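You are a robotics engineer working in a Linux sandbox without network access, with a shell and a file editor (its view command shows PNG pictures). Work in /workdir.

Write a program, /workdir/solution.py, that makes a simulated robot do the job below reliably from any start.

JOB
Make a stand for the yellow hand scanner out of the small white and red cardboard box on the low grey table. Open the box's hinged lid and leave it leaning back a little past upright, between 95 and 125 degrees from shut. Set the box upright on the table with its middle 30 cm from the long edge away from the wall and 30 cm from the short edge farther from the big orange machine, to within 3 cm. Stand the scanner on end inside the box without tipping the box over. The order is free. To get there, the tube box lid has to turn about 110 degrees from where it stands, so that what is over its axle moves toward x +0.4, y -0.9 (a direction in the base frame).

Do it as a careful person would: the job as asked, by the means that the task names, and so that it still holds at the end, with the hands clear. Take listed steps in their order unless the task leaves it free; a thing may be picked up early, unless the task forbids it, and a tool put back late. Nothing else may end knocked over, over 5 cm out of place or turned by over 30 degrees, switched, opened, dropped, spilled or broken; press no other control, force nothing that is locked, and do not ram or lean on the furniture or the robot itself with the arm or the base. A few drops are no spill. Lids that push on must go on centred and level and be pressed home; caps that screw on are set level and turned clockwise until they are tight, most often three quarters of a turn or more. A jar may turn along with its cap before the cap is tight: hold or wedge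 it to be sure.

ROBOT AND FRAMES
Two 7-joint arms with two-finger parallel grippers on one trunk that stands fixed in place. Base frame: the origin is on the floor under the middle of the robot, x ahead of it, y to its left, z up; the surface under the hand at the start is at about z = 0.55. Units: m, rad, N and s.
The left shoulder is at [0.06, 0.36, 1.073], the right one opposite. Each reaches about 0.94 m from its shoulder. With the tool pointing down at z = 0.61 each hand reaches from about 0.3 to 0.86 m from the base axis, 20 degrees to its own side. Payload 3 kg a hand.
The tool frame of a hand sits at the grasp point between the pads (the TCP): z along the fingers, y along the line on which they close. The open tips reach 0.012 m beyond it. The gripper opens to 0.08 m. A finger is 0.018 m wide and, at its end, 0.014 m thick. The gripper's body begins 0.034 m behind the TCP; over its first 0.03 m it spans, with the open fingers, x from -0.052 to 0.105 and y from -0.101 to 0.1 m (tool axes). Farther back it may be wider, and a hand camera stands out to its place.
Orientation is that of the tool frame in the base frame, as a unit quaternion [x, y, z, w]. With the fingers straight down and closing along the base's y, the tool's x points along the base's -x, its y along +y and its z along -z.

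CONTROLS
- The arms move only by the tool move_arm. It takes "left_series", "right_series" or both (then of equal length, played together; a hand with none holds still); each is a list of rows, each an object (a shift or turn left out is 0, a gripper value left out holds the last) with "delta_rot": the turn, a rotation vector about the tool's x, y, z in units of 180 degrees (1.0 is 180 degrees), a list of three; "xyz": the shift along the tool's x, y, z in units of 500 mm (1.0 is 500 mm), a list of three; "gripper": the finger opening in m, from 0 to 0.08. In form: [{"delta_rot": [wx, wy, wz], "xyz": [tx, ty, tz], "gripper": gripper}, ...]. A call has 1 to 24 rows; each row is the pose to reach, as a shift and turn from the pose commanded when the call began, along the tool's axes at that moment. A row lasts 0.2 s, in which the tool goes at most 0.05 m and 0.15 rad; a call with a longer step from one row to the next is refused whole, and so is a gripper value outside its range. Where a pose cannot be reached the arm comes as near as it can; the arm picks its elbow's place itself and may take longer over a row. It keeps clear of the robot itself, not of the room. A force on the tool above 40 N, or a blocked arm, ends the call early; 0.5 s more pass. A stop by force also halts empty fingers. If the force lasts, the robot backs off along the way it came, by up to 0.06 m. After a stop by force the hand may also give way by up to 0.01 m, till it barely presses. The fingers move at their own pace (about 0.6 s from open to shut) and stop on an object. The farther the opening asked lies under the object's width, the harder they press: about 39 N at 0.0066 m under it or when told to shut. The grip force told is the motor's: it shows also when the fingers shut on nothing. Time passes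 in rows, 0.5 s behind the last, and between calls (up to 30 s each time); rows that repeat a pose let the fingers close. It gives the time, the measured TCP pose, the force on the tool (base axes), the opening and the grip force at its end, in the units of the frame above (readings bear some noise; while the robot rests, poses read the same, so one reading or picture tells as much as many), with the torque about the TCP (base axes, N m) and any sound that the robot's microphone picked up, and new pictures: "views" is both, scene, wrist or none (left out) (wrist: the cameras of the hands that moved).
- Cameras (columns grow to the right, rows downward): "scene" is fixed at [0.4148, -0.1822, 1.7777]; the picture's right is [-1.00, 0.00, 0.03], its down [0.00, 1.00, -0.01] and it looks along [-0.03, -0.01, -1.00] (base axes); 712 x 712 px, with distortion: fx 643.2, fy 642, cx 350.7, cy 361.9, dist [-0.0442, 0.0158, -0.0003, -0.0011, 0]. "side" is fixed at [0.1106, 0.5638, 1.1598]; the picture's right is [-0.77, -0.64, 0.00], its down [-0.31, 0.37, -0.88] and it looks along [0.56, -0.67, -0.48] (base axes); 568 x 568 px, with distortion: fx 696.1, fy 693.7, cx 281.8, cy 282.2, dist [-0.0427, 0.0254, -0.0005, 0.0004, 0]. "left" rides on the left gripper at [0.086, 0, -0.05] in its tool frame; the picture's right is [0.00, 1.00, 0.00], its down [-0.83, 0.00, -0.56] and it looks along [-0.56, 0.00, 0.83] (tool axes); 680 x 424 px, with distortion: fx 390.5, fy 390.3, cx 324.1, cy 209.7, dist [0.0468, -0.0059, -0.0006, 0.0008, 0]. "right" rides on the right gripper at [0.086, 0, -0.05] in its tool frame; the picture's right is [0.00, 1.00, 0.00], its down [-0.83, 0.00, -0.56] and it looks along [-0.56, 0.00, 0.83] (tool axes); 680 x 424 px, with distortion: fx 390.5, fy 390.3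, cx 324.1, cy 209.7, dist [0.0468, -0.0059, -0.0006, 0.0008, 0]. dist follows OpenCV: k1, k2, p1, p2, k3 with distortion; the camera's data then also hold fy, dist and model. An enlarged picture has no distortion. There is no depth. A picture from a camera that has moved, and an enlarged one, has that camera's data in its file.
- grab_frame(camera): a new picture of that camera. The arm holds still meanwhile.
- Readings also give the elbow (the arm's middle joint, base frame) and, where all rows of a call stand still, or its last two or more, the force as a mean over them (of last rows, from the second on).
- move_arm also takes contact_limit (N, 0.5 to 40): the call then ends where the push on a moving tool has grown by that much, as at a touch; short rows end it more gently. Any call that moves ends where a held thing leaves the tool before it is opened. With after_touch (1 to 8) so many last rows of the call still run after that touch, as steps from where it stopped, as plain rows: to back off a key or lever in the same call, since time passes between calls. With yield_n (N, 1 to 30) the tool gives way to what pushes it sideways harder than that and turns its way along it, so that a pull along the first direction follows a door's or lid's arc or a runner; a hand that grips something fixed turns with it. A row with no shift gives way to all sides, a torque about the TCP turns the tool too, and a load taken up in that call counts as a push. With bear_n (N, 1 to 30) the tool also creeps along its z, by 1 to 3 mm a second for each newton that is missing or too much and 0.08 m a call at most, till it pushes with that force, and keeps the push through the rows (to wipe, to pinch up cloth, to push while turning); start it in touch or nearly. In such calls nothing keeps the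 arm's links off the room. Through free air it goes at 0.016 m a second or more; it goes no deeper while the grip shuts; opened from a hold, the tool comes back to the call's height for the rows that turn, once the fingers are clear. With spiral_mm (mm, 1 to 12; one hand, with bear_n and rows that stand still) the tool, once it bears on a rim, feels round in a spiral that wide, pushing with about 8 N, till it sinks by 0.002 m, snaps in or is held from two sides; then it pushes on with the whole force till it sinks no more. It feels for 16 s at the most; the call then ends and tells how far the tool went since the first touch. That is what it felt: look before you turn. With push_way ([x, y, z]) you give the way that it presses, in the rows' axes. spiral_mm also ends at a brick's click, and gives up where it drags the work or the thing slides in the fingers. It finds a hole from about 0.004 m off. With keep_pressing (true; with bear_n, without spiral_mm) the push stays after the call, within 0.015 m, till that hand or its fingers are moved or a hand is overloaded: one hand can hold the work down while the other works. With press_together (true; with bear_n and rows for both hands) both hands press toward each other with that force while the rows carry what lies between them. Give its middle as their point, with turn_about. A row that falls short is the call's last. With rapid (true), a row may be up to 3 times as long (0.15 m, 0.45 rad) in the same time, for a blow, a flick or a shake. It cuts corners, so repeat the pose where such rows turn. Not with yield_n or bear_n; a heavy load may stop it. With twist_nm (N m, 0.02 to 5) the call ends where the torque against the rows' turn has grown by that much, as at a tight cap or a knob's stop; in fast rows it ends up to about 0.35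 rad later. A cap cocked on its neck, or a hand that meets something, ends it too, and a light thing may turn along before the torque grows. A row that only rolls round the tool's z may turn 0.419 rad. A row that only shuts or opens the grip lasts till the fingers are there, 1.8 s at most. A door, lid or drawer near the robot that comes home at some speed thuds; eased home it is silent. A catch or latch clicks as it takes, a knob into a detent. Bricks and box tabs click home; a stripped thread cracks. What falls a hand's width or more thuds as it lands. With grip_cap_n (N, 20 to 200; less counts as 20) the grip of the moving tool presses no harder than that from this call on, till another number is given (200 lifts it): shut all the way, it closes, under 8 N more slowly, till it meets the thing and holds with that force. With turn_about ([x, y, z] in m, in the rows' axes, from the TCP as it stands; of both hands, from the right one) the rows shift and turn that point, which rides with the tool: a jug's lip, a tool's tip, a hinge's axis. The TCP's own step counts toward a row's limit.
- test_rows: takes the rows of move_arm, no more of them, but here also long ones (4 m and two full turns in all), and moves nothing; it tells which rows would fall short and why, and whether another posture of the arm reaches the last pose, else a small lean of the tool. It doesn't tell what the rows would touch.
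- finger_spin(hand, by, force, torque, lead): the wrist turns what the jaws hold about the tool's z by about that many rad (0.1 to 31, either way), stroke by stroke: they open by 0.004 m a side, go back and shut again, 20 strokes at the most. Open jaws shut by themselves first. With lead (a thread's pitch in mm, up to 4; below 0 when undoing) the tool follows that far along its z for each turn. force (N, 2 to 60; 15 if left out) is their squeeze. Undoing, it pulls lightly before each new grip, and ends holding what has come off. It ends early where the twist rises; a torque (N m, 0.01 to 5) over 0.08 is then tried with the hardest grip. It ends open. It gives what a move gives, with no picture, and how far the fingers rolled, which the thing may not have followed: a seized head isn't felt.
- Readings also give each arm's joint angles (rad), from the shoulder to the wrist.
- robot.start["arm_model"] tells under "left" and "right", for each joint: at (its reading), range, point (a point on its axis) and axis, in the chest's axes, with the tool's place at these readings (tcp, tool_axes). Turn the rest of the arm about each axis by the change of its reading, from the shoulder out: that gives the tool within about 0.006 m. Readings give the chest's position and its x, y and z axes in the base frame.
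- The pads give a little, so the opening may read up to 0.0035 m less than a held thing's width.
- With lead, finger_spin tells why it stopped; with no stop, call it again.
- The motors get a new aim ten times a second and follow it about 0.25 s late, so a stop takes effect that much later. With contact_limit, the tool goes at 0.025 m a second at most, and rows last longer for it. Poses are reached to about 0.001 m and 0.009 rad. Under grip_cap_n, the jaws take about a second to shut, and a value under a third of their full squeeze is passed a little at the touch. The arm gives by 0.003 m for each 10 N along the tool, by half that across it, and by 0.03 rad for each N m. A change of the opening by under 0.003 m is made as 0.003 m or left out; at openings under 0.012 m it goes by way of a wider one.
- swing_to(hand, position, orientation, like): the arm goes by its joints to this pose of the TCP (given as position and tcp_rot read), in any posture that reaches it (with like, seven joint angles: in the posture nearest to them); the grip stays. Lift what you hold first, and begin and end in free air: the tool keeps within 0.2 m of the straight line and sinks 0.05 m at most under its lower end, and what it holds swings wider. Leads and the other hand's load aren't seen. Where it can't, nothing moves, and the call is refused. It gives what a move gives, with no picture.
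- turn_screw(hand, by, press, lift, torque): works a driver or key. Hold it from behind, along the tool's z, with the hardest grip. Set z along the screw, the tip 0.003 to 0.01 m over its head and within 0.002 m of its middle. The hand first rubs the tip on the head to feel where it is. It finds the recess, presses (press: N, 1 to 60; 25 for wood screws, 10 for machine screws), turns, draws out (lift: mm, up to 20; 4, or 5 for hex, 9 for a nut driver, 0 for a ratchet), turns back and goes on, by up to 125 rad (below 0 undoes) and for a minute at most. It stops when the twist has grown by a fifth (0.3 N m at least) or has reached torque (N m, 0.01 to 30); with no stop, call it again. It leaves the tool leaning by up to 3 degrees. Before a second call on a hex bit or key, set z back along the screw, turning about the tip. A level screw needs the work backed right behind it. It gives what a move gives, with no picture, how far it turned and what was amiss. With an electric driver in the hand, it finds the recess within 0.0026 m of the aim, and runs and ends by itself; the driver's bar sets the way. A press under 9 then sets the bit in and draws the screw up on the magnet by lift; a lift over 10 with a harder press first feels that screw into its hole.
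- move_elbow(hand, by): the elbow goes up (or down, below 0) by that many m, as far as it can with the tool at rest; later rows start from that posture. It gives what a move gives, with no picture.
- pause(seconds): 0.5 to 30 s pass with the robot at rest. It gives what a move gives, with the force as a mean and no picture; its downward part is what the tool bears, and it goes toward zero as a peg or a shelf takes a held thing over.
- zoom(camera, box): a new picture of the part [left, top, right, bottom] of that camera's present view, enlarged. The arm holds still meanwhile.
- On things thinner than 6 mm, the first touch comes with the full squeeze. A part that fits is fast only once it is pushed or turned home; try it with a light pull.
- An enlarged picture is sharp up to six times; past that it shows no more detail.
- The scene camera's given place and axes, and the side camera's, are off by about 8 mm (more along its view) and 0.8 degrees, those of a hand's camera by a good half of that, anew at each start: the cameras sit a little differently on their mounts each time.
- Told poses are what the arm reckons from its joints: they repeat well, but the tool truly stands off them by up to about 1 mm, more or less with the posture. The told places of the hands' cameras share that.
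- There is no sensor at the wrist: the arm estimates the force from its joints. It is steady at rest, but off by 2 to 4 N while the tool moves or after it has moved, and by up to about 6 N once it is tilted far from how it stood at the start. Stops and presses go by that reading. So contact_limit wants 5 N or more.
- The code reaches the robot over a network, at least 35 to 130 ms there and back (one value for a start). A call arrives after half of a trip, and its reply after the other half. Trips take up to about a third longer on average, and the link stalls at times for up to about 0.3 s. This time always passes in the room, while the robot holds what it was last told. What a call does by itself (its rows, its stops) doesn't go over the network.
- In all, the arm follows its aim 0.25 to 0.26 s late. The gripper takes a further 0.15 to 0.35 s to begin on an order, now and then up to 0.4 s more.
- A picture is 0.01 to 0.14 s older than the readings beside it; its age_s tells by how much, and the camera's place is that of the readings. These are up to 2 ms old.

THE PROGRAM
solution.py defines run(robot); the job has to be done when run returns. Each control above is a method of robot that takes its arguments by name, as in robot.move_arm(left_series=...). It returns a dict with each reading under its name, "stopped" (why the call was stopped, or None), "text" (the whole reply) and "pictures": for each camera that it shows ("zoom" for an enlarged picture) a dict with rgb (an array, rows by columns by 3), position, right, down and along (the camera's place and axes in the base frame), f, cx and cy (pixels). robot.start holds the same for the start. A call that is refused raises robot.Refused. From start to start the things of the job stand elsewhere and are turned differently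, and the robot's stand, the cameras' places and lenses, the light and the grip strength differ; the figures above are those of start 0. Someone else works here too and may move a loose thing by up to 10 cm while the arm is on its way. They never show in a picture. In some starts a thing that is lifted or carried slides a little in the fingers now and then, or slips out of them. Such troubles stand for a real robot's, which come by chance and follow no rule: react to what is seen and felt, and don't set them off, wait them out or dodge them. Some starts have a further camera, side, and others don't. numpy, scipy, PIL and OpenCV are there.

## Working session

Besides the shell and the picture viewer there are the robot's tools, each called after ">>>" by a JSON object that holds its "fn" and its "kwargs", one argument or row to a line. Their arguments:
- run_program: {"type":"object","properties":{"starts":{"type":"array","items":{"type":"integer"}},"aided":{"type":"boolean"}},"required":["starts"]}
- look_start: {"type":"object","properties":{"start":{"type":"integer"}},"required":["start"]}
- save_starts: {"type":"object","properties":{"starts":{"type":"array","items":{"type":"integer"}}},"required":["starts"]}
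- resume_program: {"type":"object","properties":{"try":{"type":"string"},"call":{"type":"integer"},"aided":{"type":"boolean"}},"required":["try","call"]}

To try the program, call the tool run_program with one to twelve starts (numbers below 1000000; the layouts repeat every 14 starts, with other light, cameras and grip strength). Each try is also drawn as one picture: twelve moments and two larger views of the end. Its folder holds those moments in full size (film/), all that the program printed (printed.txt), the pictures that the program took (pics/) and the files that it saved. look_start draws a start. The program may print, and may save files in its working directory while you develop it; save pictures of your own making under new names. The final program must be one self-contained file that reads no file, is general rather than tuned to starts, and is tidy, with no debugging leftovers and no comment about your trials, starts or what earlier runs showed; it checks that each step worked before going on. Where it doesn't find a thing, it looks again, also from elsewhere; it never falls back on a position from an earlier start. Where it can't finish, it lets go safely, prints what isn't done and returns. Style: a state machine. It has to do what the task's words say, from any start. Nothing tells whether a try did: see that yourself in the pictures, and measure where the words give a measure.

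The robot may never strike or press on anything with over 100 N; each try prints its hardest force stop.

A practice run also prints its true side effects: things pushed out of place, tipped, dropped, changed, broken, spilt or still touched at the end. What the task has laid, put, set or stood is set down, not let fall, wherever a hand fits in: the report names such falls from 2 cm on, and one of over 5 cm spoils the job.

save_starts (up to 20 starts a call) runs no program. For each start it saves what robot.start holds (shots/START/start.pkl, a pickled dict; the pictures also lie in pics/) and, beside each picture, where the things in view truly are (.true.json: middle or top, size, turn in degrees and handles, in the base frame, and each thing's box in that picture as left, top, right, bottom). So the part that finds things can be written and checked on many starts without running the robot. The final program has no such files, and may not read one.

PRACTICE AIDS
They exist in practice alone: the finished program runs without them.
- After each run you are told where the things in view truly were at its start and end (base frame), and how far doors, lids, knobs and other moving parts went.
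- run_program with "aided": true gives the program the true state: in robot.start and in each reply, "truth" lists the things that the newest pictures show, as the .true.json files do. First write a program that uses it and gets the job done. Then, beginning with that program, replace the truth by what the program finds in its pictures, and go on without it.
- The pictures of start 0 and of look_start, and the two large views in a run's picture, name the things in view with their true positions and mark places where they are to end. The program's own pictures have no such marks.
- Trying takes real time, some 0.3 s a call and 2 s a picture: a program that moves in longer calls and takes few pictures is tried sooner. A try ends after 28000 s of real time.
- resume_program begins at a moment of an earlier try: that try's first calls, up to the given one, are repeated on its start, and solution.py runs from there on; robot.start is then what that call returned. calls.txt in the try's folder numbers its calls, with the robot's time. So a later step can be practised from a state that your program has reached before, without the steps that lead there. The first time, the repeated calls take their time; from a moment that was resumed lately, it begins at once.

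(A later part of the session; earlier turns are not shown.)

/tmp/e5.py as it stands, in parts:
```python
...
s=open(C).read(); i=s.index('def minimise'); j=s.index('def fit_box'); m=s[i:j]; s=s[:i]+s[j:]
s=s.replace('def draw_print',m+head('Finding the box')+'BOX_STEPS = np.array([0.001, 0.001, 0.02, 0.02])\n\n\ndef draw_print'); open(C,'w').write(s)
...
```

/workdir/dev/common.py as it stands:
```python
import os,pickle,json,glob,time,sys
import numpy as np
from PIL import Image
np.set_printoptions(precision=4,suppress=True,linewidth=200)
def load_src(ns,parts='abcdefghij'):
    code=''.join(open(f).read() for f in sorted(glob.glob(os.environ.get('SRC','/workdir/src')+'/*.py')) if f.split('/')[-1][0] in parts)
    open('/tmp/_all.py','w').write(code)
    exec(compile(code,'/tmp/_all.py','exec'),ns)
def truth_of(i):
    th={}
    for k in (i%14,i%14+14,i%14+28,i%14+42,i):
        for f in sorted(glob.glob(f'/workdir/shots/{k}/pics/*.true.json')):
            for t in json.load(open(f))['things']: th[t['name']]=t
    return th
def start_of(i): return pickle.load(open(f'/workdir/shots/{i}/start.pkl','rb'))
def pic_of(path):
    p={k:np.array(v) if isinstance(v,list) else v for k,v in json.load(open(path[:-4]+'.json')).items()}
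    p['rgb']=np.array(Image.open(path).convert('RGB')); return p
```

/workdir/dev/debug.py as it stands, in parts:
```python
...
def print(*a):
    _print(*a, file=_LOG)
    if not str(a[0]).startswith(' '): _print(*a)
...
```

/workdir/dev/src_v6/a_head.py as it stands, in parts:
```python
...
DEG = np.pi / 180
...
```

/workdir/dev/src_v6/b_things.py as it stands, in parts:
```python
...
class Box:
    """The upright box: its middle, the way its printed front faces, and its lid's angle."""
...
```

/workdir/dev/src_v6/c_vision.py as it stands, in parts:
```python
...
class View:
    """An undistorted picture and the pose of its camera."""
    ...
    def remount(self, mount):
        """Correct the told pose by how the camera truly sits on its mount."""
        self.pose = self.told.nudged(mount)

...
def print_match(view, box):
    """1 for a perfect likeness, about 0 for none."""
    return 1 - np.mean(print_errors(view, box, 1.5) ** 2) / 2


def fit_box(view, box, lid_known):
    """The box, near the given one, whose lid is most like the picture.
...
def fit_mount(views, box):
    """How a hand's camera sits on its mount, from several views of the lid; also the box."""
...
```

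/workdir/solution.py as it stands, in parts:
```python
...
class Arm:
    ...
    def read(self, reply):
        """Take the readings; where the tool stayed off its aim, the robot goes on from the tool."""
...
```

```bash
cd /workdir; cat src/c_vision.py; ls runs/040_start142/pics | grep png | tr '\n' ' '
```

```text
# --------------------------------------------------------------------------
# Pictures
# --------------------------------------------------------------------------

class View:
    """An undistorted picture and the pose of its camera."""

    def __init__(self, picture, mount=np.zeros(6)):
        self.focal = np.array([picture["f"], picture.get("fy", picture["f"])])
        self.centre = np.array([picture["cx"], picture["cy"]])
        lens = np.array([[self.focal[0], 0, self.centre[0]],
                         [0, self.focal[1], self.centre[1]], [0, 0, 1]])
        rgb = np.asarray(picture["rgb"], np.float32)
        self.size = np.array(rgb.shape[1::-1])
        maps = cv2.initUndistortRectifyMap(lens, np.array(picture.get("dist", [0.0] * 5), float),
                                           None, lens, tuple(self.size), cv2.CV_32FC1)
        self.rgb = cv2.remap(rgb, *maps, cv2.INTER_LINEAR, borderMode=cv2.BORDER_REPLICATE)
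        axes = np.column_stack([picture[k] for k in ("right", "down", "along")])
        self.told = Pose(np.array(picture["position"], float), turn(turn_vector(axes)))
        self.remount(mount)

    def remount(self, mount):
        """Correct the told pose by how the camera truly sits on its mount."""
        self.pose = self.told.nudged(mount)

    def pixels(self, points):
        local = self.pose.local(points)
        return local[..., :2] / np.maximum(local[..., 2:], 0.01) * self.focal + self.centre

    def shows(self, pixels, border=4):
        return np.all((pixels > border) & (pixels < self.size - 1 - border), axis=-1)

    def on_level(self, pixels, z):
        """Where the rays through these pixels meet the height z."""
        flat = (np.asarray(pixels) - self.centre) / self.focal
        rays = np.concatenate([flat, np.ones_like(flat[..., :1])], -1) @ self.pose.R.T
        return self.pose.p + rays * (z - self.pose.p[2]) / np.minimum(rays[..., 2:], -0.01)

    def scale(self, point):
        """Pixels to the metre at that point."""
        return self.focal[0] / max(self.pose.local(point)[2], 0.05)


def blur(image, sigma):
    return cv2.GaussianBlur(image, (0, 0), sigma)


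def sample(image, pixels):
    return cv2.remap(image, pixels.astype(np.float32), None, cv2.INTER_LINEAR,
                     borderMode=cv2.BORDER_REPLICATE)


def hull_mask(view, pixels):
    mask = np.zeros(view.rgb.shape[:2], np.uint8)
    hull = cv2.convexHull(np.clip(pixels, -5000, 5000).round().astype(np.int32))
    return cv2.fillConvexPoly(mask, hull, 1) > 0


def painted(view, points):
    """The mask of the hull round these points."""
    return hull_mask(view, view.pixels(points))


def likeness(earlier, later, points, balls):
    """How alike two pictures from one place show what lies round the points, 1 at the most.

    What the balls hide is left out; None if that is nearly all.
    """
    region = cv2.dilate(painted(later, points).astype(np.uint8), np.ones((9, 9)))
    whole = region.sum()
    for ball in balls:
        if later.pose.local(ball[:3])[2] > 0.1:
            cv2.circle(region, later.pixels(ball[:3]).round().astype(int).tolist(),
                       round(1.2 * ball[3] * later.scale(ball[:3])), 0, -1)
    if region.sum() <= 0.2 * whole:
        return None
    before, after = (np.log(blur(view.rgb, 1.2) + 12) - np.log(blur(view.rgb, 4) + 12)
                     for view in (earlier, later))
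    return unit(before[region > 0].ravel()) @ unit(after[region > 0].ravel())


def minimise(errors, steps, loss_scale, loss="soft_l1"):
    """The change, in multiples of about `steps`, that makes the errors least."""
    steps = np.asarray(steps, float)

    def slopes(x):
        return np.column_stack([errors((x + d) * steps) - errors((x - d) * steps)
                                for d in 0.25 * np.eye(len(steps))]) / 0.5

    return steps * least_squares(lambda x: errors(x * steps), np.zeros(len(steps)), slopes,
                                 loss=loss, f_scale=loss_scale, max_nfev=20, ftol=1e-4).x


# --------------------------------------------------------------------------
# Finding the box
# --------------------------------------------------------------------------

BOX_STEPS = np.array([0.001, 0.001, 0.02, 0.02])


def draw_print(n=500):
    """The print on both faces of the lid: a frame, four tubes and the name under them."""
    cream, red, white, orange = (215, 213, 190), (110, 50, 46), (220, 222, 206), (172, 115, 55)
    patches = [(0.05, 0.05, 0.95, 0.95, red), (0.067, 0.067, 0.933, 0.933, cream),
               (0.16, 0.732, 0.836, 0.835, (170, 143, 128))]
    for left in (0.24, 0.39, 0.54, 0.69):
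        patches += [(left, 0.157, left + 0.07, 0.48, red),
                    (left + 0.006, 0.164, left + 0.064, 0.48, white),
                    (left, 0.48, left + 0.07, 0.62, orange)]
    image = np.full((n, n, 3), cream, np.float32)
    for left, top, right, bottom, colour in patches:
        image[round(top * n):round(bottom * n), round(left * n):round(right * n)] = colour
    return image


PRINT = draw_print()


def print_points(box, eye, n):
    """An n by n grid over that face of the lid which is turned to the eye."""
    lid = box.lid_at(box.lid)
    across, down = np.meshgrid(*2 * [(np.arange(n) + 0.5) / n])
    outer = lid.local(eye)[2] > 0
    return lid.carry(np.dstack([(down if outer else 1 - down) * LID_LENGTH,
                                (across - 0.5) * BOX_WIDTH, np.full((n, n), CARD * outer)]))


def light_and_warmth(rgb):
    """Two channels in which a shadow or a colour cast is a mere offset."""
    log = np.log(rgb + 12)
    return np.dstack([log[..., 1], 2 * (log[..., 0] - log[..., 2])])


def print_pattern(patch, sigma):
    """The detail in a patch of the lid's size, free of shading."""
    return light_and_warmth(blur(patch, sigma)) - light_and_warmth(blur(patch, 4 * sigma))


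def print_errors(view, box, sigma, n=64):
    """How the picture differs from the print of a lid that stands so; 0 where it is out of view."""
    pixels = view.pixels(print_points(box, view.pose.p, n))
    shown = view.shows(pixels, 0)[..., None]
    seen = print_pattern(sample(view.rgb, pixels), sigma) * shown
    drawn = print_pattern(cv2.resize(PRINT, (n, n), interpolation=cv2.INTER_AREA), sigma)
    seen *= np.sqrt(np.mean((drawn * shown) ** 2) / (np.mean(seen ** 2) + 1e-9))
    return ((seen - drawn)[::2, ::2] / drawn.std()).ravel()


def print_match(view, box):
    """1 for a perfect likeness, about 0 for none."""
    return 1 - np.mean(print_errors(view, box, 1.5) ** 2) / 2


def fit_box(view, box, lid_known):
    """The box, near the given one, whose lid is most like the picture.

    The lid is kept within its hinge's range: laid flat back, it would look just like a shut one.
    """
    free = np.eye(4)[:3 if lid_known else 4]
    for sigma in (3.0, 1.5):
        change = minimise(lambda x: print_errors(view, box.plus(x @ free), sigma),
                          free @ BOX_STEPS, 1.0)
        box = box.plus(change @ free)
        box = replace(box, lid=np.clip(box.lid, -4 * DEG, LID_STOP + 4 * DEG))
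    return box


def find_box(view, around, reach, facings, lids, n=12):
    """Seek the lid's print with the box within `reach` of a point: the best box and its match."""
    steps = np.arange(-reach, reach + 0.001, 0.006)
    places = np.array([[around[0] + x, around[1] + y, 0] for x in steps for y in steps])
    places = places[view.shows(view.pixels(places + UP * RIM_Z), -60)]
    if not len(places):
        return None, 0.0
    image = light_and_warmth(blur(view.rgb, 0.003 * view.scale(places.mean(0) + UP * RIM_Z)))
    drawn = light_and_warmth(cv2.resize(blur(PRINT, 6), (n, n), interpolation=cv2.INTER_AREA))
    drawn = drawn[1:-1, 1:-1].reshape(-1, 2)
    drawn = unit((drawn - drawn.mean(0)).ravel())
    shifts = (places @ view.pose.R).astype(np.float32)[:, None]
    guesses = []
    for facing, lid in product(facings, lids):
        box = Box(0, 0, facing, lid)
        grid = print_points(box, view.pose.p - places.mean(0), n)[1:-1, 1:-1].reshape(-1, 3)
        local = shifts + view.pose.local(grid).astype(np.float32)
        pixels = local[..., :2] / np.maximum(local[..., 2:], 0.01) * view.focal + view.centre
        seen = sample(image, pixels)
        seen = (seen - seen.mean(1, keepdims=True)).reshape(len(places), -1)
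        score = seen @ drawn / (np.linalg.norm(seen, axis=1) + 1.0)
        best = score.argmax()
        guesses.append((score[best], box.plus([*places[best, :2], 0, 0])))
    guesses.sort(key=lambda guess: -guess[0])
    boxes = [fit_box(view, box, len(lids) == 1) for _, box in guesses[:4]]
    box = max(boxes, key=lambda b: print_match(view, b))
    return box, print_match(view, box)


def fit_mount(views, box):
    """How a hand's camera sits on its mount, from several views of the lid; also the box."""
    mount = np.zeros(6)
    free = np.eye(4)[:4 if box.lid else 3]
    for sigma in (5.0, 2.5, 1.2):
        def errors(x):
            for view in views:
                view.remount(mount + x[:6])
            moved = box.plus(x[6:] @ free)
            usual = (mount + x[:6]) / np.repeat([0.004, 0.003], 3)
            return np.concatenate([print_errors(v, moved, sigma) for v in views] + [usual])

        change = minimise(errors, [0.001] * 3 + [0.004] * 3 + [*free @ BOX_STEPS], 1.0)
        mount, box = mount + change[:6], box.plus(change[6:] @ free)
    for view in views:
        view.remount(mount)
    return mount, box


000_left.png 000_right.png 000_scene.png 000_side.png 004_scene.png 008_right.png 012_right.png 016_right.png 020_right.png 026_right.png 033_right.png 042_right.png 048_right.png 052_right.png 056_right.png 060_right.png 066_right.png 072_right.png 080_right.png 088_right.png 092_right.png 096_right.png 099_right.png 105_right.png 111_right.png 119_right.png 127_right.png 130_right.png 133_right.png 134_left.png 139_right.png 140_left.png 142_left.png 150_right.png 157_right.png 158_left.png 165_left.png 167_left.png 182_right.png 186_right.png 187_left.png 194_left.png 197_left.png 200_left.png 206_left.png 209_left.png 210_right.png 214_left.png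 218_left.png 221_left.png 223_left.png 225_left.png 227_left.png 229_left.png 231_left.png 233_left.png 235_left.png 236_right.png 238_right.png 239_left.png 249_left.png 254_left.png 257_left.png 258_right.png 264_right.png 
```

```bash
cd /workdir; python3 - <<'E'
from PIL import Image, ImageDraw
import glob
fs=sorted(glob.glob('runs/040_start142/pics/*_right.png'))[1:13]
W,H=510,318
im=Image.new('RGB',(W*4,H*3))
for k,f in enumerate(fs):
    p=Image.open(f).convert('RGB').resize((W,H)); ImageDraw.Draw(p).text((5,5),f[-13:],fill=(0,255,0)); im.paste(p,((k%4)*W,(k//4)*H))
im.save('/tmp/m142.png')
E
```

```text
(no output)
```

View /tmp/m142.png

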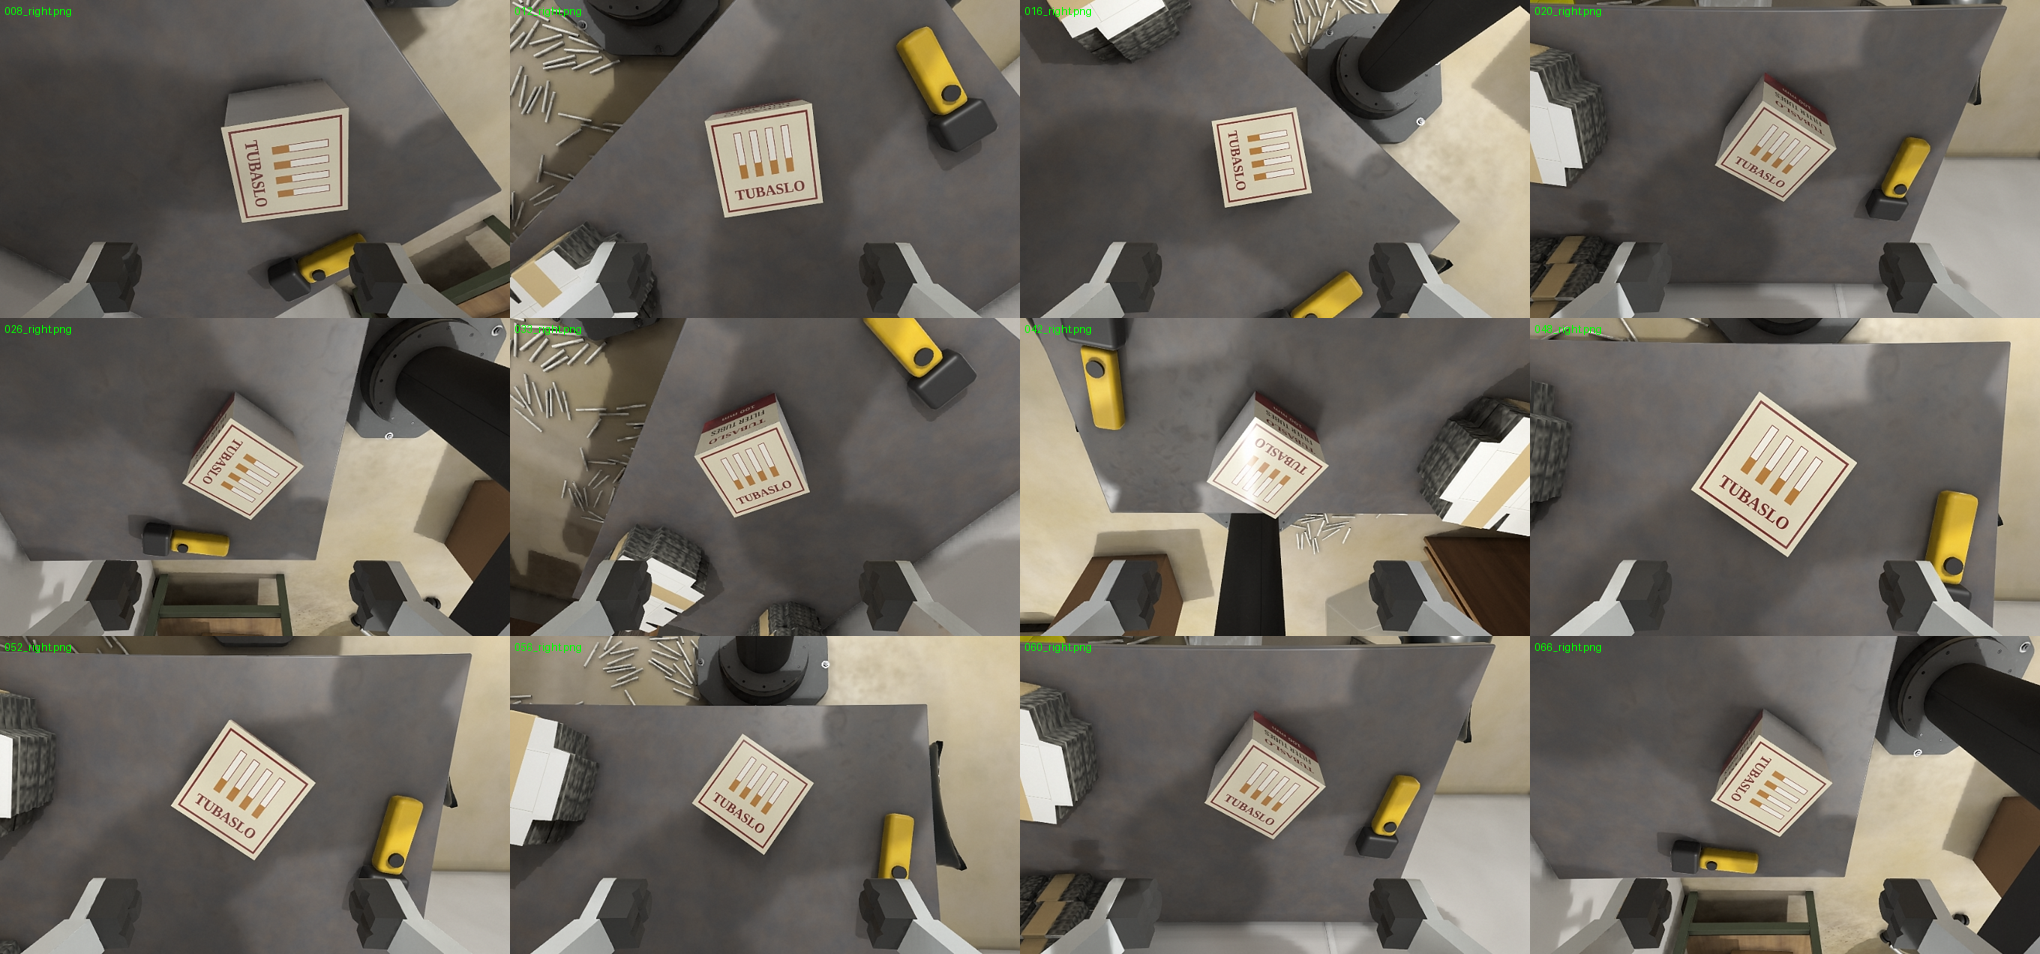

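```bash
cd /workdir; cat > dev/t_142.py <<'E'
import sys; sys.path.insert(0,'dev')
from common import *
load_src(globals())
fs=sorted(glob.glob('runs/040_start142/pics/*_right.png'))[1:22]
true=Box(0.504,-0.033,-35*DEG,0.)
vs=[View(pic_of(f)) for f in fs]
for f,v in zip(fs,vs):
    b=fit_box(v,true,True); print(f[-13:],'%.2f'%print_match(v,b),round(b.x,4),round(b.y,4))
m,b=fit_mount([vs[0],vs[7],vs[14]],true); print(m,b)
for f,v in zip(fs,vs):
    v.remount(m); print('%.2f'%print_match(v,fit_box(v,true,True)),end=' ')
print()
for dz in (-0.03,-0.025,-0.02,-0.015,-0.01,-0.005,0,0.005,0.01,0.015,0.02,0.025,0.03):
    o=[]
    for v in (vs[0],vs[1],vs[3]):
        v.remount(m+[0,0,dz,0,0,0]); o.append(print_match(v,fit_box(v,true,True)))
    print(dz,np.round(o,2))
E
python3 dev/t_142.py; grep -h "calibrate ->" runs/*/trace.txt | sed -E 's/.*(left|right) \[([^]]*)\].*/\2/' | python3 -c "
import sys,numpy as np
a=np.array([[float(x) for x in l.split()] for l in sys.stdin if len(l.split())==6]); a=np.unique(a.round(3),axis=0); print(len(a)); print(a.std(0),np.abs(a).max(0))"
```

```text
008_right.png 0.60 0.5034 -0.0356
012_right.png 0.75 0.5016 -0.0315
016_right.png 0.85 0.5026 -0.0338
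020_right.png 0.84 0.5012 -0.0324
026_right.png 0.83 0.5032 -0.0343
033_right.png 0.83 0.5024 -0.0302
042_right.png 0.61 0.506 -0.032
048_right.png 0.68 0.5026 -0.0321
052_right.png 0.72 0.5023 -0.0313
056_right.png 0.85 0.5022 -0.0327
060_right.png 0.83 0.5009 -0.0319
066_right.png 0.82 0.503 -0.0344
072_right.png 0.82 0.5023 -0.0299
080_right.png 0.59 0.5062 -0.0319
088_right.png 0.72 0.5043 -0.0284
092_right.png 0.74 0.5037 -0.0333
096_right.png 0.84 0.5024 -0.0314
099_right.png 0.83 0.5009 -0.032
105_right.png 0.83 0.5032 -0.0343
111_right.png 0.83 0.5027 -0.0301
119_right.png 0.58 0.5062 -0.032
[ 0.0005  0.0013 -0.0166 -0.0002 -0.0027 -0.0016] Box(x=np.float64(0.5042156219602252), y=np.float64(-0.03277266496676466), facing=np.float64(-0.6189039857428921), lid=np.float64(0.0))
0.98 0.98 0.98 0.98 0.98 0.98 0.86 0.98 0.98 0.98 0.98 0.98 0.98 0.86 0.98 0.98 0.98 0.98 0.98 0.98 0.86 
-0.03 [0.53 0.63 0.66]
-0.025 [0.64 0.65 0.7 ]
-0.02 [0.69 0.74 0.77]
-0.015 [0.75 0.83 0.88]
-0.01 [0.88 0.91 0.94]
-0.005 [0.96 0.97 0.97]
0 [0.98 0.98 0.98]
0.005 [0.96 0.96 0.97]
0.01 [0.89 0.91 0.94]
0.015 [0.7  0.81 0.88]
0.02 [0.52 0.65 0.78]
0.025 [0.43 0.52 0.68]
0.03 [0.39 0.44 0.59]
94
[0.00343866 0.00331152 0.00499144 0.0073392  0.00670912 0.00713877] [0.012 0.011 0.017 0.03  0.033 0.025]
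```

```bash
cd /workdir; python3 - <<'E'
import pickle,numpy as np
m=pickle.load(open('shots/2/start.pkl','rb'))['arm_model']
conv=lambda o:{k:conv(v) for k,v in o.items()} if isinstance(o,dict) else np.array(o).tolist()
open('solution.py','w').write(open('dev/final_v6.py').read()+f'''

_run = run
class _R:
    def __init__(s, r):
        s._r = r; s.Refused = r.Refused; s.start = dict(r.start)
        s.start.setdefault("arm_model", {conv(m)!r})
        s.start["pictures"] = {{c: r.grab_frame(camera=c)["pictures"][c] for c in ("scene", "left", "right")}}
    def __getattr__(s, n): return getattr(s._r, n)
def run(robot): _run(_R(robot))
''')
E
```

```text
(no output)
```

>>> {"fn": "resume_program", "kwargs": {
  "try": "036_start114",
  "call": 132
}}

```text
start 114: the program ran to its end; ended at 386 s after 89 calls; force stops 0; side effects: scanner on the floor; refuse sack was pushed out of place; picture: runs/042_start114/film.png
truly, at the start (base frame, m): tube box lid middle [0.505, -0.034, 0.646], turned to -0.0 degrees (shut 0.0, open 150.0); tube box middle [0.504, -0.033, 0.597], turned 55.0 degrees; low table top [0.65, -0.18, 0.55], turned 180.0 degrees; hand scanner middle [0.61, 0.177, 0.568], turned -9.0 degrees; banded blank bundle middle [0.839, -0.438, 0.966], turned -87.0 degrees; banded blank bundle middle [0.838, -0.463, 0.902], turned -94.0 degrees; banded blank bundle middle [0.831, -0.44, 1.03], turned -88.0 degrees; banded blank bundle middle [0.838, -0.458, 0.838], turned -92.0 degrees; scanner button middle [0.615, 0.176, 0.582], slid to -0.0 (shut 0.0, open 0.003); banded blank bundle middle [0.83, -0.467, 0.774], turned -90.0 degrees; banded blank bundle middle [0.834, -0.433, 1.094], turned -87.0 degrees; banded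 blank bundle middle [0.47, -0.405, 0.587], turned -102.0 degrees; banded blank bundle middle [0.84, -0.458, 0.71], turned -90.0 degrees; banded blank bundle middle [0.829, -0.461, 0.646], turned -93.0 degrees
truly, at the end (base frame, m): tube box lid middle [0.654, 0.025, 0.696], turned to 111.3 degrees (shut 0.0, open 150.0); tube box middle [0.651, -0.051, 0.597], turned -2.0 degrees; low table top [0.65, -0.18, 0.55], turned 180.0 degrees; hand scanner middle [0.779, 0.335, 0.027], turned 91.0 degrees; tubebox top [0.651, -0.051, 0.553], turned -2.0 degrees; tube filler air valve middle [0.33, -0.866, 0.934], turned to 90.0 degrees (shut 0.0, open 90.0); banded blank bundle middle [0.45, -0.825, 0.745], turned -176.0 degrees; banded blank bundle middle [0.47, -0.405, 0.587], turned -102.0 degrees; banded blank bundle middle [0.831, -0.44, 1.03], turned -88.0 degrees; banded blank bundle middle [0.839, -0.438, 0.966], turned -87.0 degrees; banded blank bundle middle [0.834, -0.433, 1.094], turned -87.0 degrees; banded blank bundle middle [0.838, -0.463, 0.902], turned -94.0 degrees
truly, parts that move: tube box lid turns from 0 (shut) to 150 (open) degrees: -0 at the start, -0 to 111.3 on the way, 111.3 at the end; scanner button slides from 0 (shut) to 3 (open) mm: -0 at the start, -0 to -0 on the way, -0 at the end; tube filler air valve turns from 0 (shut) to 90 (open) degrees: 90 at the start, 90 to 90 on the way, 90 at the end
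Setback in SURVEY: the table, the box or the scanner does not show
Setback in SURVEY: the table, the box or the scanner does not show
Setback in SURVEY: the table, the box or the scanner does not show
Not done: set the box at its place.
Not done: stand the scanner in the box.
```

```bash
cd /workdir; cp dev/final_v6.py solution.py; cmp solution.py runs/040_start143/solution.py && echo same
```

```text
same
```

```bash
cd /workdir; for s in 039_start123 039_start131 040_start135 040_start137; do echo == $s; awk '{print $1":"substr($4,1,2)}' runs/$s/calls.txt | tail -n +60 | tr '\n' ' '; echo; done
```

```text
== 039_start123
60:gr 61:sw 62:sw 63:gr 64:gr 65:sw 66:sw 67:mo 68:gr 69:mo 70:mo 71:mo 72:mo 73:mo 74:mo 75:sw 76:sw 77:gr 78:sw 79:sw 80:gr 81:gr 82:sw 83:sw 84:mo 85:gr 86:mo 87:mo 88:mo 89:gr 90:sw 91:gr 92:sw 93:gr 94:sw 95:gr 96:sw 97:gr 98:sw 99:gr 100:sw 101:gr 102:sw 103:gr 104:gr 105:mo 106:gr 107:gr 108:mo 109:mo 110:mo 111:mo 112:sw 113:sw 114:sw 115:sw 116:gr 117:sw 118:sw 119:sw 120:sw 121:gr 122:sw 123:sw 124:gr 125:gr 126:sw 127:sw 128:gr 
== 039_start131
60:gr 61:sw 62:sw 63:sw 64:sw 65:mo 66:gr 67:mo 68:gr 69:mo 70:mo 71:mo 72:mo 73:mo 74:mo 75:mo 76:sw 77:sw 78:gr 79:sw 80:sw 81:gr 82:gr 83:sw 84:sw 85:sw 86:sw 87:sw 88:sw 89:sw 90:sw 91:gr 92:sw 93:sw 94:gr 95:sw 96:sw 97:gr 98:sw 99:sw 100:gr 101:sw 102:sw 103:gr 104:gr 105:sw 106:sw 107:mo 108:gr 109:mo 110:mo 111:mo 112:mo 113:mo 114:mo 115:sw 116:sw 117:gr 118:sw 119:sw 120:gr 121:gr 122:sw 123:sw 124:mo 125:gr 126:mo 127:mo 128:mo 129:gr 130:sw 131:gr 132:sw 133:gr 134:sw 135:gr 136:sw 137:gr 138:sw 139:gr 140:sw 141:gr 142:sw 143:gr 144:sw 145:gr 146:sw 147:gr 148:sw 149:gr 150:gr 151:mo 152:gr 153:gr 154:mo 155:mo 156:mo 157:mo 158:sw 159:sw 160:sw 161:sw 162:gr 163:sw 164:sw 165:sw 166:sw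 167:gr 168:sw 169:sw 170:sw 171:sw 172:gr 173:gr 174:sw 175:sw 176:sw 177:sw 178:gr 
== 040_start135
60:gr 61:mo 62:gr 63:mo 64:mo 65:mo 66:mo 67:mo 68:mo 69:sw 70:sw 71:sw 72:sw 73:gr 74:sw 75:sw 76:gr 77:gr 78:sw 79:sw 80:mo 81:gr 82:mo 83:mo 84:mo 85:gr 86:sw 87:gr 88:sw 89:gr 90:sw 91:gr 92:sw 93:mo 94:mo 95:mo 96:sw 97:sw 98:sw 99:sw 100:gr 101:sw 102:sw 103:gr 104:gr 105:sw 106:sw 107:mo 108:gr 109:mo 110:mo 111:mo 112:gr 113:sw 114:mo 115:mo 116:mo 117:sw 118:sw 119:gr 120:sw 121:sw 122:gr 123:gr 124:sw 125:sw 126:mo 127:gr 128:mo 129:mo 130:mo 131:gr 132:sw 133:gr 134:sw 135:gr 136:sw 137:gr 138:sw 139:gr 140:sw 141:gr 142:sw 143:gr 144:sw 145:gr 146:sw 147:gr 148:sw 149:gr 150:sw 151:gr 152:gr 153:mo 154:gr 155:gr 156:mo 157:mo 158:mo 159:mo 160:sw 161:sw 162:sw 163:sw 164:gr 165:sw 166:sw 167:sw 168:sw 169:gr 170:sw 171:sw 172:gr 173:gr 174:sw 175:sw 176:sw 177:sw 178:gr 
== 040_start137
60:gr 61:sw 62:sw 63:gr 64:gr 65:sw 66:sw 67:mo 68:gr 69:mo 70:mo 71:mo 72:gr 73:sw 74:mo 75:mo 76:mo 77:sw 78:sw 79:gr 80:sw 81:sw 82:gr 83:gr 84:sw 85:sw 86:mo 87:gr 88:mo 89:mo 90:mo 91:gr 92:gr 93:sw 94:gr 95:sw 96:gr 97:sw 98:gr 99:sw 100:gr 101:mo 102:mo 103:mo 104:mo 105:sw 106:sw 107:gr 108:sw 109:sw 110:gr 111:gr 112:sw 113:sw 114:mo 115:gr 116:mo 117:mo 118:mo 119:gr 120:mo 121:mo 122:mo 123:mo 124:sw 125:sw 126:gr 127:sw 128:sw 129:gr 130:gr 131:sw 132:sw 133:mo 134:gr 135:mo 136:mo 137:mo 138:gr 139:sw 140:gr 141:sw 142:gr 143:sw 144:gr 145:sw 146:gr 147:sw 148:gr 149:sw 150:gr 151:sw 152:gr 153:sw 154:gr 155:gr 156:mo 157:gr 158:gr 159:mo 160:mo 161:mo 162:mo 163:sw 164:sw 165:sw 166:sw 167:gr 168:sw 169:sw 170:sw 171:sw 172:gr 173:sw 174:sw 175:sw 176:sw 177:gr 178:gr 179:sw 180:sw 181:gr 
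```

```bash
cd /workdir; cat > solution.py <<'E'
def run(robot):
    print([l for l in robot.start["text"].split("\n") if "stopped" in l or "grip_width" in l or "_position" in l])
E
```

```text
(no output)
```

>>> {"fn": "resume_program", "kwargs": {
  "try": "039_start123",
  "call": 71
}}

```text
start 123: the program ran to its end; ended at 119 s after 0 calls; force stops 0; side effects: none; picture: runs/043_start123/film.png
truly, at the start (base frame, m): tube box lid middle [0.408, -0.039, 0.646], turned to -0.0 degrees (shut 0.0, open 150.0); tube box middle [0.407, -0.04, 0.597], turned 137.0 degrees; low table top [0.6, -0.23, 0.55], turned -180.0 degrees; hand scanner middle [0.669, 0.11, 0.568], turned 116.0 degrees; banded blank bundle middle [0.789, -0.487, 0.966], turned -87.0 degrees; banded blank bundle middle [0.789, -0.513, 0.902], turned -94.0 degrees; banded blank bundle middle [0.788, -0.507, 0.838], turned -92.0 degrees; banded blank bundle middle [0.78, -0.517, 0.774], turned -90.0 degrees; scanner button middle [0.667, 0.114, 0.582], slid to -0.0 (shut 0.0, open 0.003); banded blank bundle middle [0.79, -0.508, 0.71], turned -90.0 degrees; banded blank bundle middle [0.42, -0.455, 0.587], turned -102.0 degrees; banded blank bundle middle [0.779, -0.51, 0.646], turned -93.0 degrees
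truly, at the end (base frame, m): tube box lid middle [0.59, -0.177, 0.696], turned to 111.4 degrees (shut 0.0, open 150.0); tube box middle [0.603, -0.103, 0.597], turned 170.0 degrees; low table top [0.6, -0.23, 0.55], turned -180.0 degrees; hand scanner middle [0.671, 0.107, 0.568], turned 116.0 degrees; tubebox top [0.603, -0.103, 0.553], turned 170.0 degrees; scanner button middle [0.669, 0.111, 0.582], slid to -0.0 (shut 0.0, open 0.003); banded blank bundle middle [0.789, -0.487, 0.966], turned -87.0 degrees; banded blank bundle middle [0.789, -0.513, 0.902], turned -94.0 degrees; banded blank bundle middle [0.42, -0.455, 0.587], turned -102.0 degrees; banded blank bundle middle [0.788, -0.507, 0.838], turned -92.0 degrees; tube filler air valve middle [0.28, -0.915, 0.934], turned to 90.0 degrees (shut 0.0, open 90.0); banded blank bundle middle [0.78, -0.517, 0.774], turned -90.0 degrees
truly, parts that move: tube box lid turns from 0 (shut) to 150 (open) degrees: -0 at the start, -0 to 111.4 on the way, 111.4 at the end; scanner button slides from 0 (shut) to 3 (open) mm: -0 at the start, -0 to -0 on the way, -0 at the end; tube filler air valve turns from 0 (shut) to 90 (open) degrees: 90 at the start, 90 to 90 on the way, 90 at the end
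['left_position: [0.6941, 0.0612, 0.6074]', 'left_grip_width: 0.0', 'right_position: [0.3999, -0.5004, 0.9999]', 'right_grip_width: 0.08', 'stopped in row 5 (left hand): the held thing left the tool; the commanded pose is now the measured one']
```

>>> {"fn": "resume_program", "kwargs": {
  "try": "039_start131",
  "call": 111
}}

```text
start 131: the program ran to its end; ended at 193 s after 0 calls; force stops 0; side effects: none; picture: runs/044_start131/film.png
truly, at the start (base frame, m): tube box lid middle [0.577, -0.217, 0.646], turned to -0.0 degrees (shut 0.0, open 150.0); tube box middle [0.579, -0.216, 0.597], turned -75.0 degrees; low table top [0.65, -0.23, 0.55], turned 180.0 degrees; hand scanner middle [0.475, 0.123, 0.568], turned 72.0 degrees; banded blank bundle middle [0.831, -0.49, 1.03], turned -88.0 degrees; banded blank bundle middle [0.839, -0.488, 0.966], turned -87.0 degrees; banded blank bundle middle [0.838, -0.513, 0.902], turned -94.0 degrees; banded blank bundle middle [0.834, -0.483, 1.094], turned -87.0 degrees; banded blank bundle middle [0.838, -0.508, 0.838], turned -92.0 degrees; banded blank bundle middle [0.83, -0.517, 0.774], turned -90.0 degrees; scanner button middle [0.477, 0.128, 0.582], slid to -0.0 (shut 0.0, open 0.003); banded blank bundle middle [0.47, -0.455, 0.587], turned -102.0 degrees; banded blank bundle middle [0.84, -0.508, 0.71], turned -90.0 degrees; banded blank bundle middle [0.829, -0.511, 0.646], turned -93.0 degrees
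truly, at the end (base frame, m): tube box lid middle [0.671, -0.165, 0.699], turned to 103.7 degrees (shut 0.0, open 150.0); tube box middle [0.657, -0.098, 0.597], turned -168.0 degrees; low table top [0.65, -0.23, 0.55], turned 180.0 degrees; hand scanner middle [0.476, 0.121, 0.568], turned 73.0 degrees; tubebox top [0.657, -0.098, 0.553], turned -168.0 degrees; scanner button middle [0.477, 0.126, 0.582], slid to -0.0 (shut 0.0, open 0.003); banded blank bundle middle [0.47, -0.455, 0.587], turned -102.0 degrees; tube filler air valve middle [0.33, -0.916, 0.934], turned to 90.0 degrees (shut 0.0, open 90.0); banded blank bundle middle [0.831, -0.49, 1.03], turned -88.0 degrees; banded blank bundle middle [0.839, -0.488, 0.966], turned -87.0 degrees; banded blank bundle middle [0.834, -0.483, 1.094], turned -87.0 degrees; banded blank bundle middle [0.838, -0.513, 0.902], turned -94.0 degrees
truly, parts that move: tube box lid turns from 0 (shut) to 150 (open) degrees: -0 at the start, -0 to 103.7 on the way, 103.7 at the end; scanner button slides from 0 (shut) to 3 (open) mm: -0 at the start, -0 to -0 on the way, -0 at the end; tube filler air valve turns from 0 (shut) to 90 (open) degrees: 90 at the start, 90 to 90 on the way, 90 at the end
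['left_position: [0.4593, 0.0698, 0.6076]', 'left_grip_width: 0.0', 'right_position: [0.3996, -0.4995, 0.9999]', 'right_grip_width: 0.0304', 'stopped in row 5 (left hand): the held thing left the tool; the commanded pose is now the measured one']
```

>>> {"fn": "resume_program", "kwargs": {
  "try": "040_start135",
  "call": 92
}}

```text
start 135: the program ran to its end; ended at 158 s after 0 calls; force stops 0; side effects: none; picture: runs/045_start135/film.png
truly, at the start (base frame, m): tube box lid middle [0.427, -0.17, 0.646], turned to -0.0 degrees (shut 0.0, open 150.0); tube box middle [0.427, -0.169, 0.597], turned -8.0 degrees; low table top [0.6, -0.23, 0.55], turned -180.0 degrees; hand scanner middle [0.362, 0.041, 0.568], turned 7.0 degrees; banded blank bundle middle [0.42, -0.455, 0.587], turned -102.0 degrees; banded blank bundle middle [0.789, -0.487, 0.966], turned -87.0 degrees; banded blank bundle middle [0.788, -0.507, 0.838], turned -92.0 degrees; banded blank bundle middle [0.789, -0.513, 0.902], turned -94.0 degrees; banded blank bundle middle [0.781, -0.489, 1.03], turned -88.0 degrees; banded blank bundle middle [0.78, -0.517, 0.774], turned -90.0 degrees; banded blank bundle middle [0.785, -0.483, 1.094], turned -87.0 degrees; scanner button middle [0.367, 0.042, 0.582], slid to -0.0 (shut 0.0, open 0.003); banded blank bundle middle [0.79, -0.508, 0.71], turned -90.0 degrees; banded blank bundle middle [0.779, -0.51, 0.646], turned -93.0 degrees
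truly, at the end (base frame, m): tube box lid middle [0.626, -0.034, 0.697], turned to 110.2 degrees (shut 0.0, open 150.0); tube box middle [0.596, -0.102, 0.597], turned -24.0 degrees; low table top [0.6, -0.23, 0.55], turned -180.0 degrees; hand scanner middle [0.404, -0.073, 0.568], turned -48.0 degrees; tubebox top [0.596, -0.102, 0.553], turned -24.0 degrees; scanner button middle [0.408, -0.076, 0.582], slid to -0.0 (shut 0.0, open 0.003); banded blank bundle middle [0.42, -0.455, 0.587], turned -102.0 degrees
truly, parts that move: tube box lid turns from 0 (shut) to 150 (open) degrees: -0 at the start, -0 to 110.3 on the way, 110.2 at the end; scanner button slides from 0 (shut) to 3 (open) mm: -0 at the start, -0 to -0 on the way, -0 at the end
['left_position: [0.4002, 0.4994, 1.0001]', 'left_grip_width: 0.08', 'right_position: [0.3755, -0.0355, 0.6355]', 'right_grip_width: 0.0', 'stopped (right hand): the held thing left the tool; the commanded pose is now the measured one']
```

>>> {"fn": "resume_program", "kwargs": {
  "try": "040_start135",
  "call": 113
}}

```text
start 135: the program ran to its end; ended at 192 s after 0 calls; force stops 0; side effects: scanner is still touched; picture: runs/046_start135/film.png
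truly, at the start (base frame, m): tube box lid middle [0.427, -0.17, 0.646], turned to -0.0 degrees (shut 0.0, open 150.0); tube box middle [0.427, -0.169, 0.597], turned -8.0 degrees; low table top [0.6, -0.23, 0.55], turned -180.0 degrees; hand scanner middle [0.362, 0.041, 0.568], turned 7.0 degrees; banded blank bundle middle [0.42, -0.455, 0.587], turned -102.0 degrees; banded blank bundle middle [0.789, -0.487, 0.966], turned -87.0 degrees; banded blank bundle middle [0.788, -0.507, 0.838], turned -92.0 degrees; banded blank bundle middle [0.789, -0.513, 0.902], turned -94.0 degrees; banded blank bundle middle [0.781, -0.489, 1.03], turned -88.0 degrees; banded blank bundle middle [0.78, -0.517, 0.774], turned -90.0 degrees; banded blank bundle middle [0.785, -0.483, 1.094], turned -87.0 degrees; scanner button middle [0.367, 0.042, 0.582], slid to -0.0 (shut 0.0, open 0.003); banded blank bundle middle [0.79, -0.508, 0.71], turned -90.0 degrees; banded blank bundle middle [0.779, -0.51, 0.646], turned -93.0 degrees
truly, at the end (base frame, m): tube box lid middle [0.626, -0.034, 0.697], turned to 110.2 degrees (shut 0.0, open 150.0); tube box middle [0.596, -0.102, 0.597], turned -24.0 degrees; low table top [0.6, -0.23, 0.55], turned -180.0 degrees; hand scanner middle [0.421, -0.124, 0.619], turned -56.0 degrees; tubebox top [0.596, -0.102, 0.553], turned -24.0 degrees; scanner button middle [0.427, -0.127, 0.632], slid to -0.0 (shut 0.0, open 0.003); banded blank bundle middle [0.42, -0.455, 0.587], turned -102.0 degrees
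truly, parts that move: tube box lid turns from 0 (shut) to 150 (open) degrees: -0 at the start, -0 to 110.2 on the way, 110.2 at the end; scanner button slides from 0 (shut) to 3 (open) mm: -0 at the start, -0 to -0 on the way, -0 at the end
['left_position: [0.4001, 0.4997, 1.0]', 'left_grip_width: 0.08', 'right_position: [0.39, -0.0785, 0.6198]', 'right_grip_width: 0.036']
```

>>> {"fn": "resume_program", "kwargs": {
  "try": "040_start137",
  "call": 73
}}

```text
start 137: the program ran to its end; ended at 125 s after 0 calls; force stops 0; side effects: none; picture: runs/047_start137/film.png
truly, at the start (base frame, m): tube box lid middle [0.408, -0.039, 0.646], turned to -0.0 degrees (shut 0.0, open 150.0); tube box middle [0.407, -0.04, 0.597], turned 137.0 degrees; low table top [0.6, -0.23, 0.55], turned 180.0 degrees; hand scanner middle [0.669, 0.11, 0.568], turned 116.0 degrees; banded blank bundle middle [0.781, -0.49, 1.03], turned -88.0 degrees; banded blank bundle middle [0.789, -0.488, 0.966], turned -87.0 degrees; banded blank bundle middle [0.784, -0.483, 1.094], turned -87.0 degrees; banded blank bundle middle [0.788, -0.513, 0.902], turned -94.0 degrees; banded blank bundle middle [0.788, -0.508, 0.838], turned -92.0 degrees; scanner button middle [0.667, 0.114, 0.582], slid to -0.0 (shut 0.0, open 0.003); banded blank bundle middle [0.78, -0.517, 0.774], turned -90.0 degrees; banded blank bundle middle [0.79, -0.508, 0.71], turned -90.0 degrees
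truly, at the end (base frame, m): tube box lid middle [0.588, -0.173, 0.696], turned to 111.2 degrees (shut 0.0, open 150.0); tube box middle [0.601, -0.099, 0.597], turned 170.0 degrees; low table top [0.6, -0.23, 0.55], turned 180.0 degrees; hand scanner middle [0.645, 0.054, 0.568], turned 110.0 degrees; tubebox top [0.601, -0.099, 0.553], turned 170.0 degrees; scanner button middle [0.644, 0.058, 0.582], slid to -0.0 (shut 0.0, open 0.003); banded blank bundle middle [0.781, -0.49, 1.03], turned -88.0 degrees; banded blank bundle middle [0.789, -0.488, 0.966], turned -87.0 degrees; banded blank bundle middle [0.784, -0.483, 1.094], turned -87.0 degrees; banded blank bundle middle [0.788, -0.513, 0.902], turned -94.0 degrees; banded blank bundle middle [0.42, -0.455, 0.587], turned -102.0 degrees; banded blank bundle middle [0.788, -0.508, 0.838], turned -92.0 degrees; banded blank bundle middle [0.78, -0.517, 0.774], turned -90.0 degrees
truly, parts that move: tube box lid turns from 0 (shut) to 150 (open) degrees: -0 at the start, -0 to 111.2 on the way, 111.2 at the end; scanner button slides from 0 (shut) to 3 (open) mm: -0 at the start, -0 to -0 on the way, -0 at the end
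['left_position: [0.6739, 0.0172, 0.6339]', 'left_grip_width: 0.0', 'right_position: [0.3999, -0.4996, 1.0001]', 'right_grip_width: 0.08', 'stopped (left hand): the held thing left the tool; the commanded pose is now the measured one']
```

```bash
cd /workdir; cp dev/final_v6.py solution.py; cmp solution.py runs/040_start143/solution.py && echo same; grep -nE "open\(|pickle|truth|import " solution.py; grep -h Setback runs/039_*/printed.txt runs/040_*/printed.txt | sort | uniq -c
```

```text
same
17:from collections import namedtuple
18:from contextlib import suppress
19:from dataclasses import dataclass, field, replace
20:from enum import Enum, auto
21:from functools import partial
22:from itertools import islice, product
24:import cv2
25:import numpy as np
26:from scipy.optimize import least_squares, minimize
27:from scipy.spatial.transform import Rotation
      8 Setback in OPEN_LID: the box has been moved
      2 Setback in PICK_SCANNER: the scanner did not come up
      1 Setback in PICK_SCANNER: the scanner has been moved
      3 Setback in PICK_SCANNER: the scanner slid in the fingers
      3 Setback in STAND_SCANNER: the hand was stopped with the scanner
```

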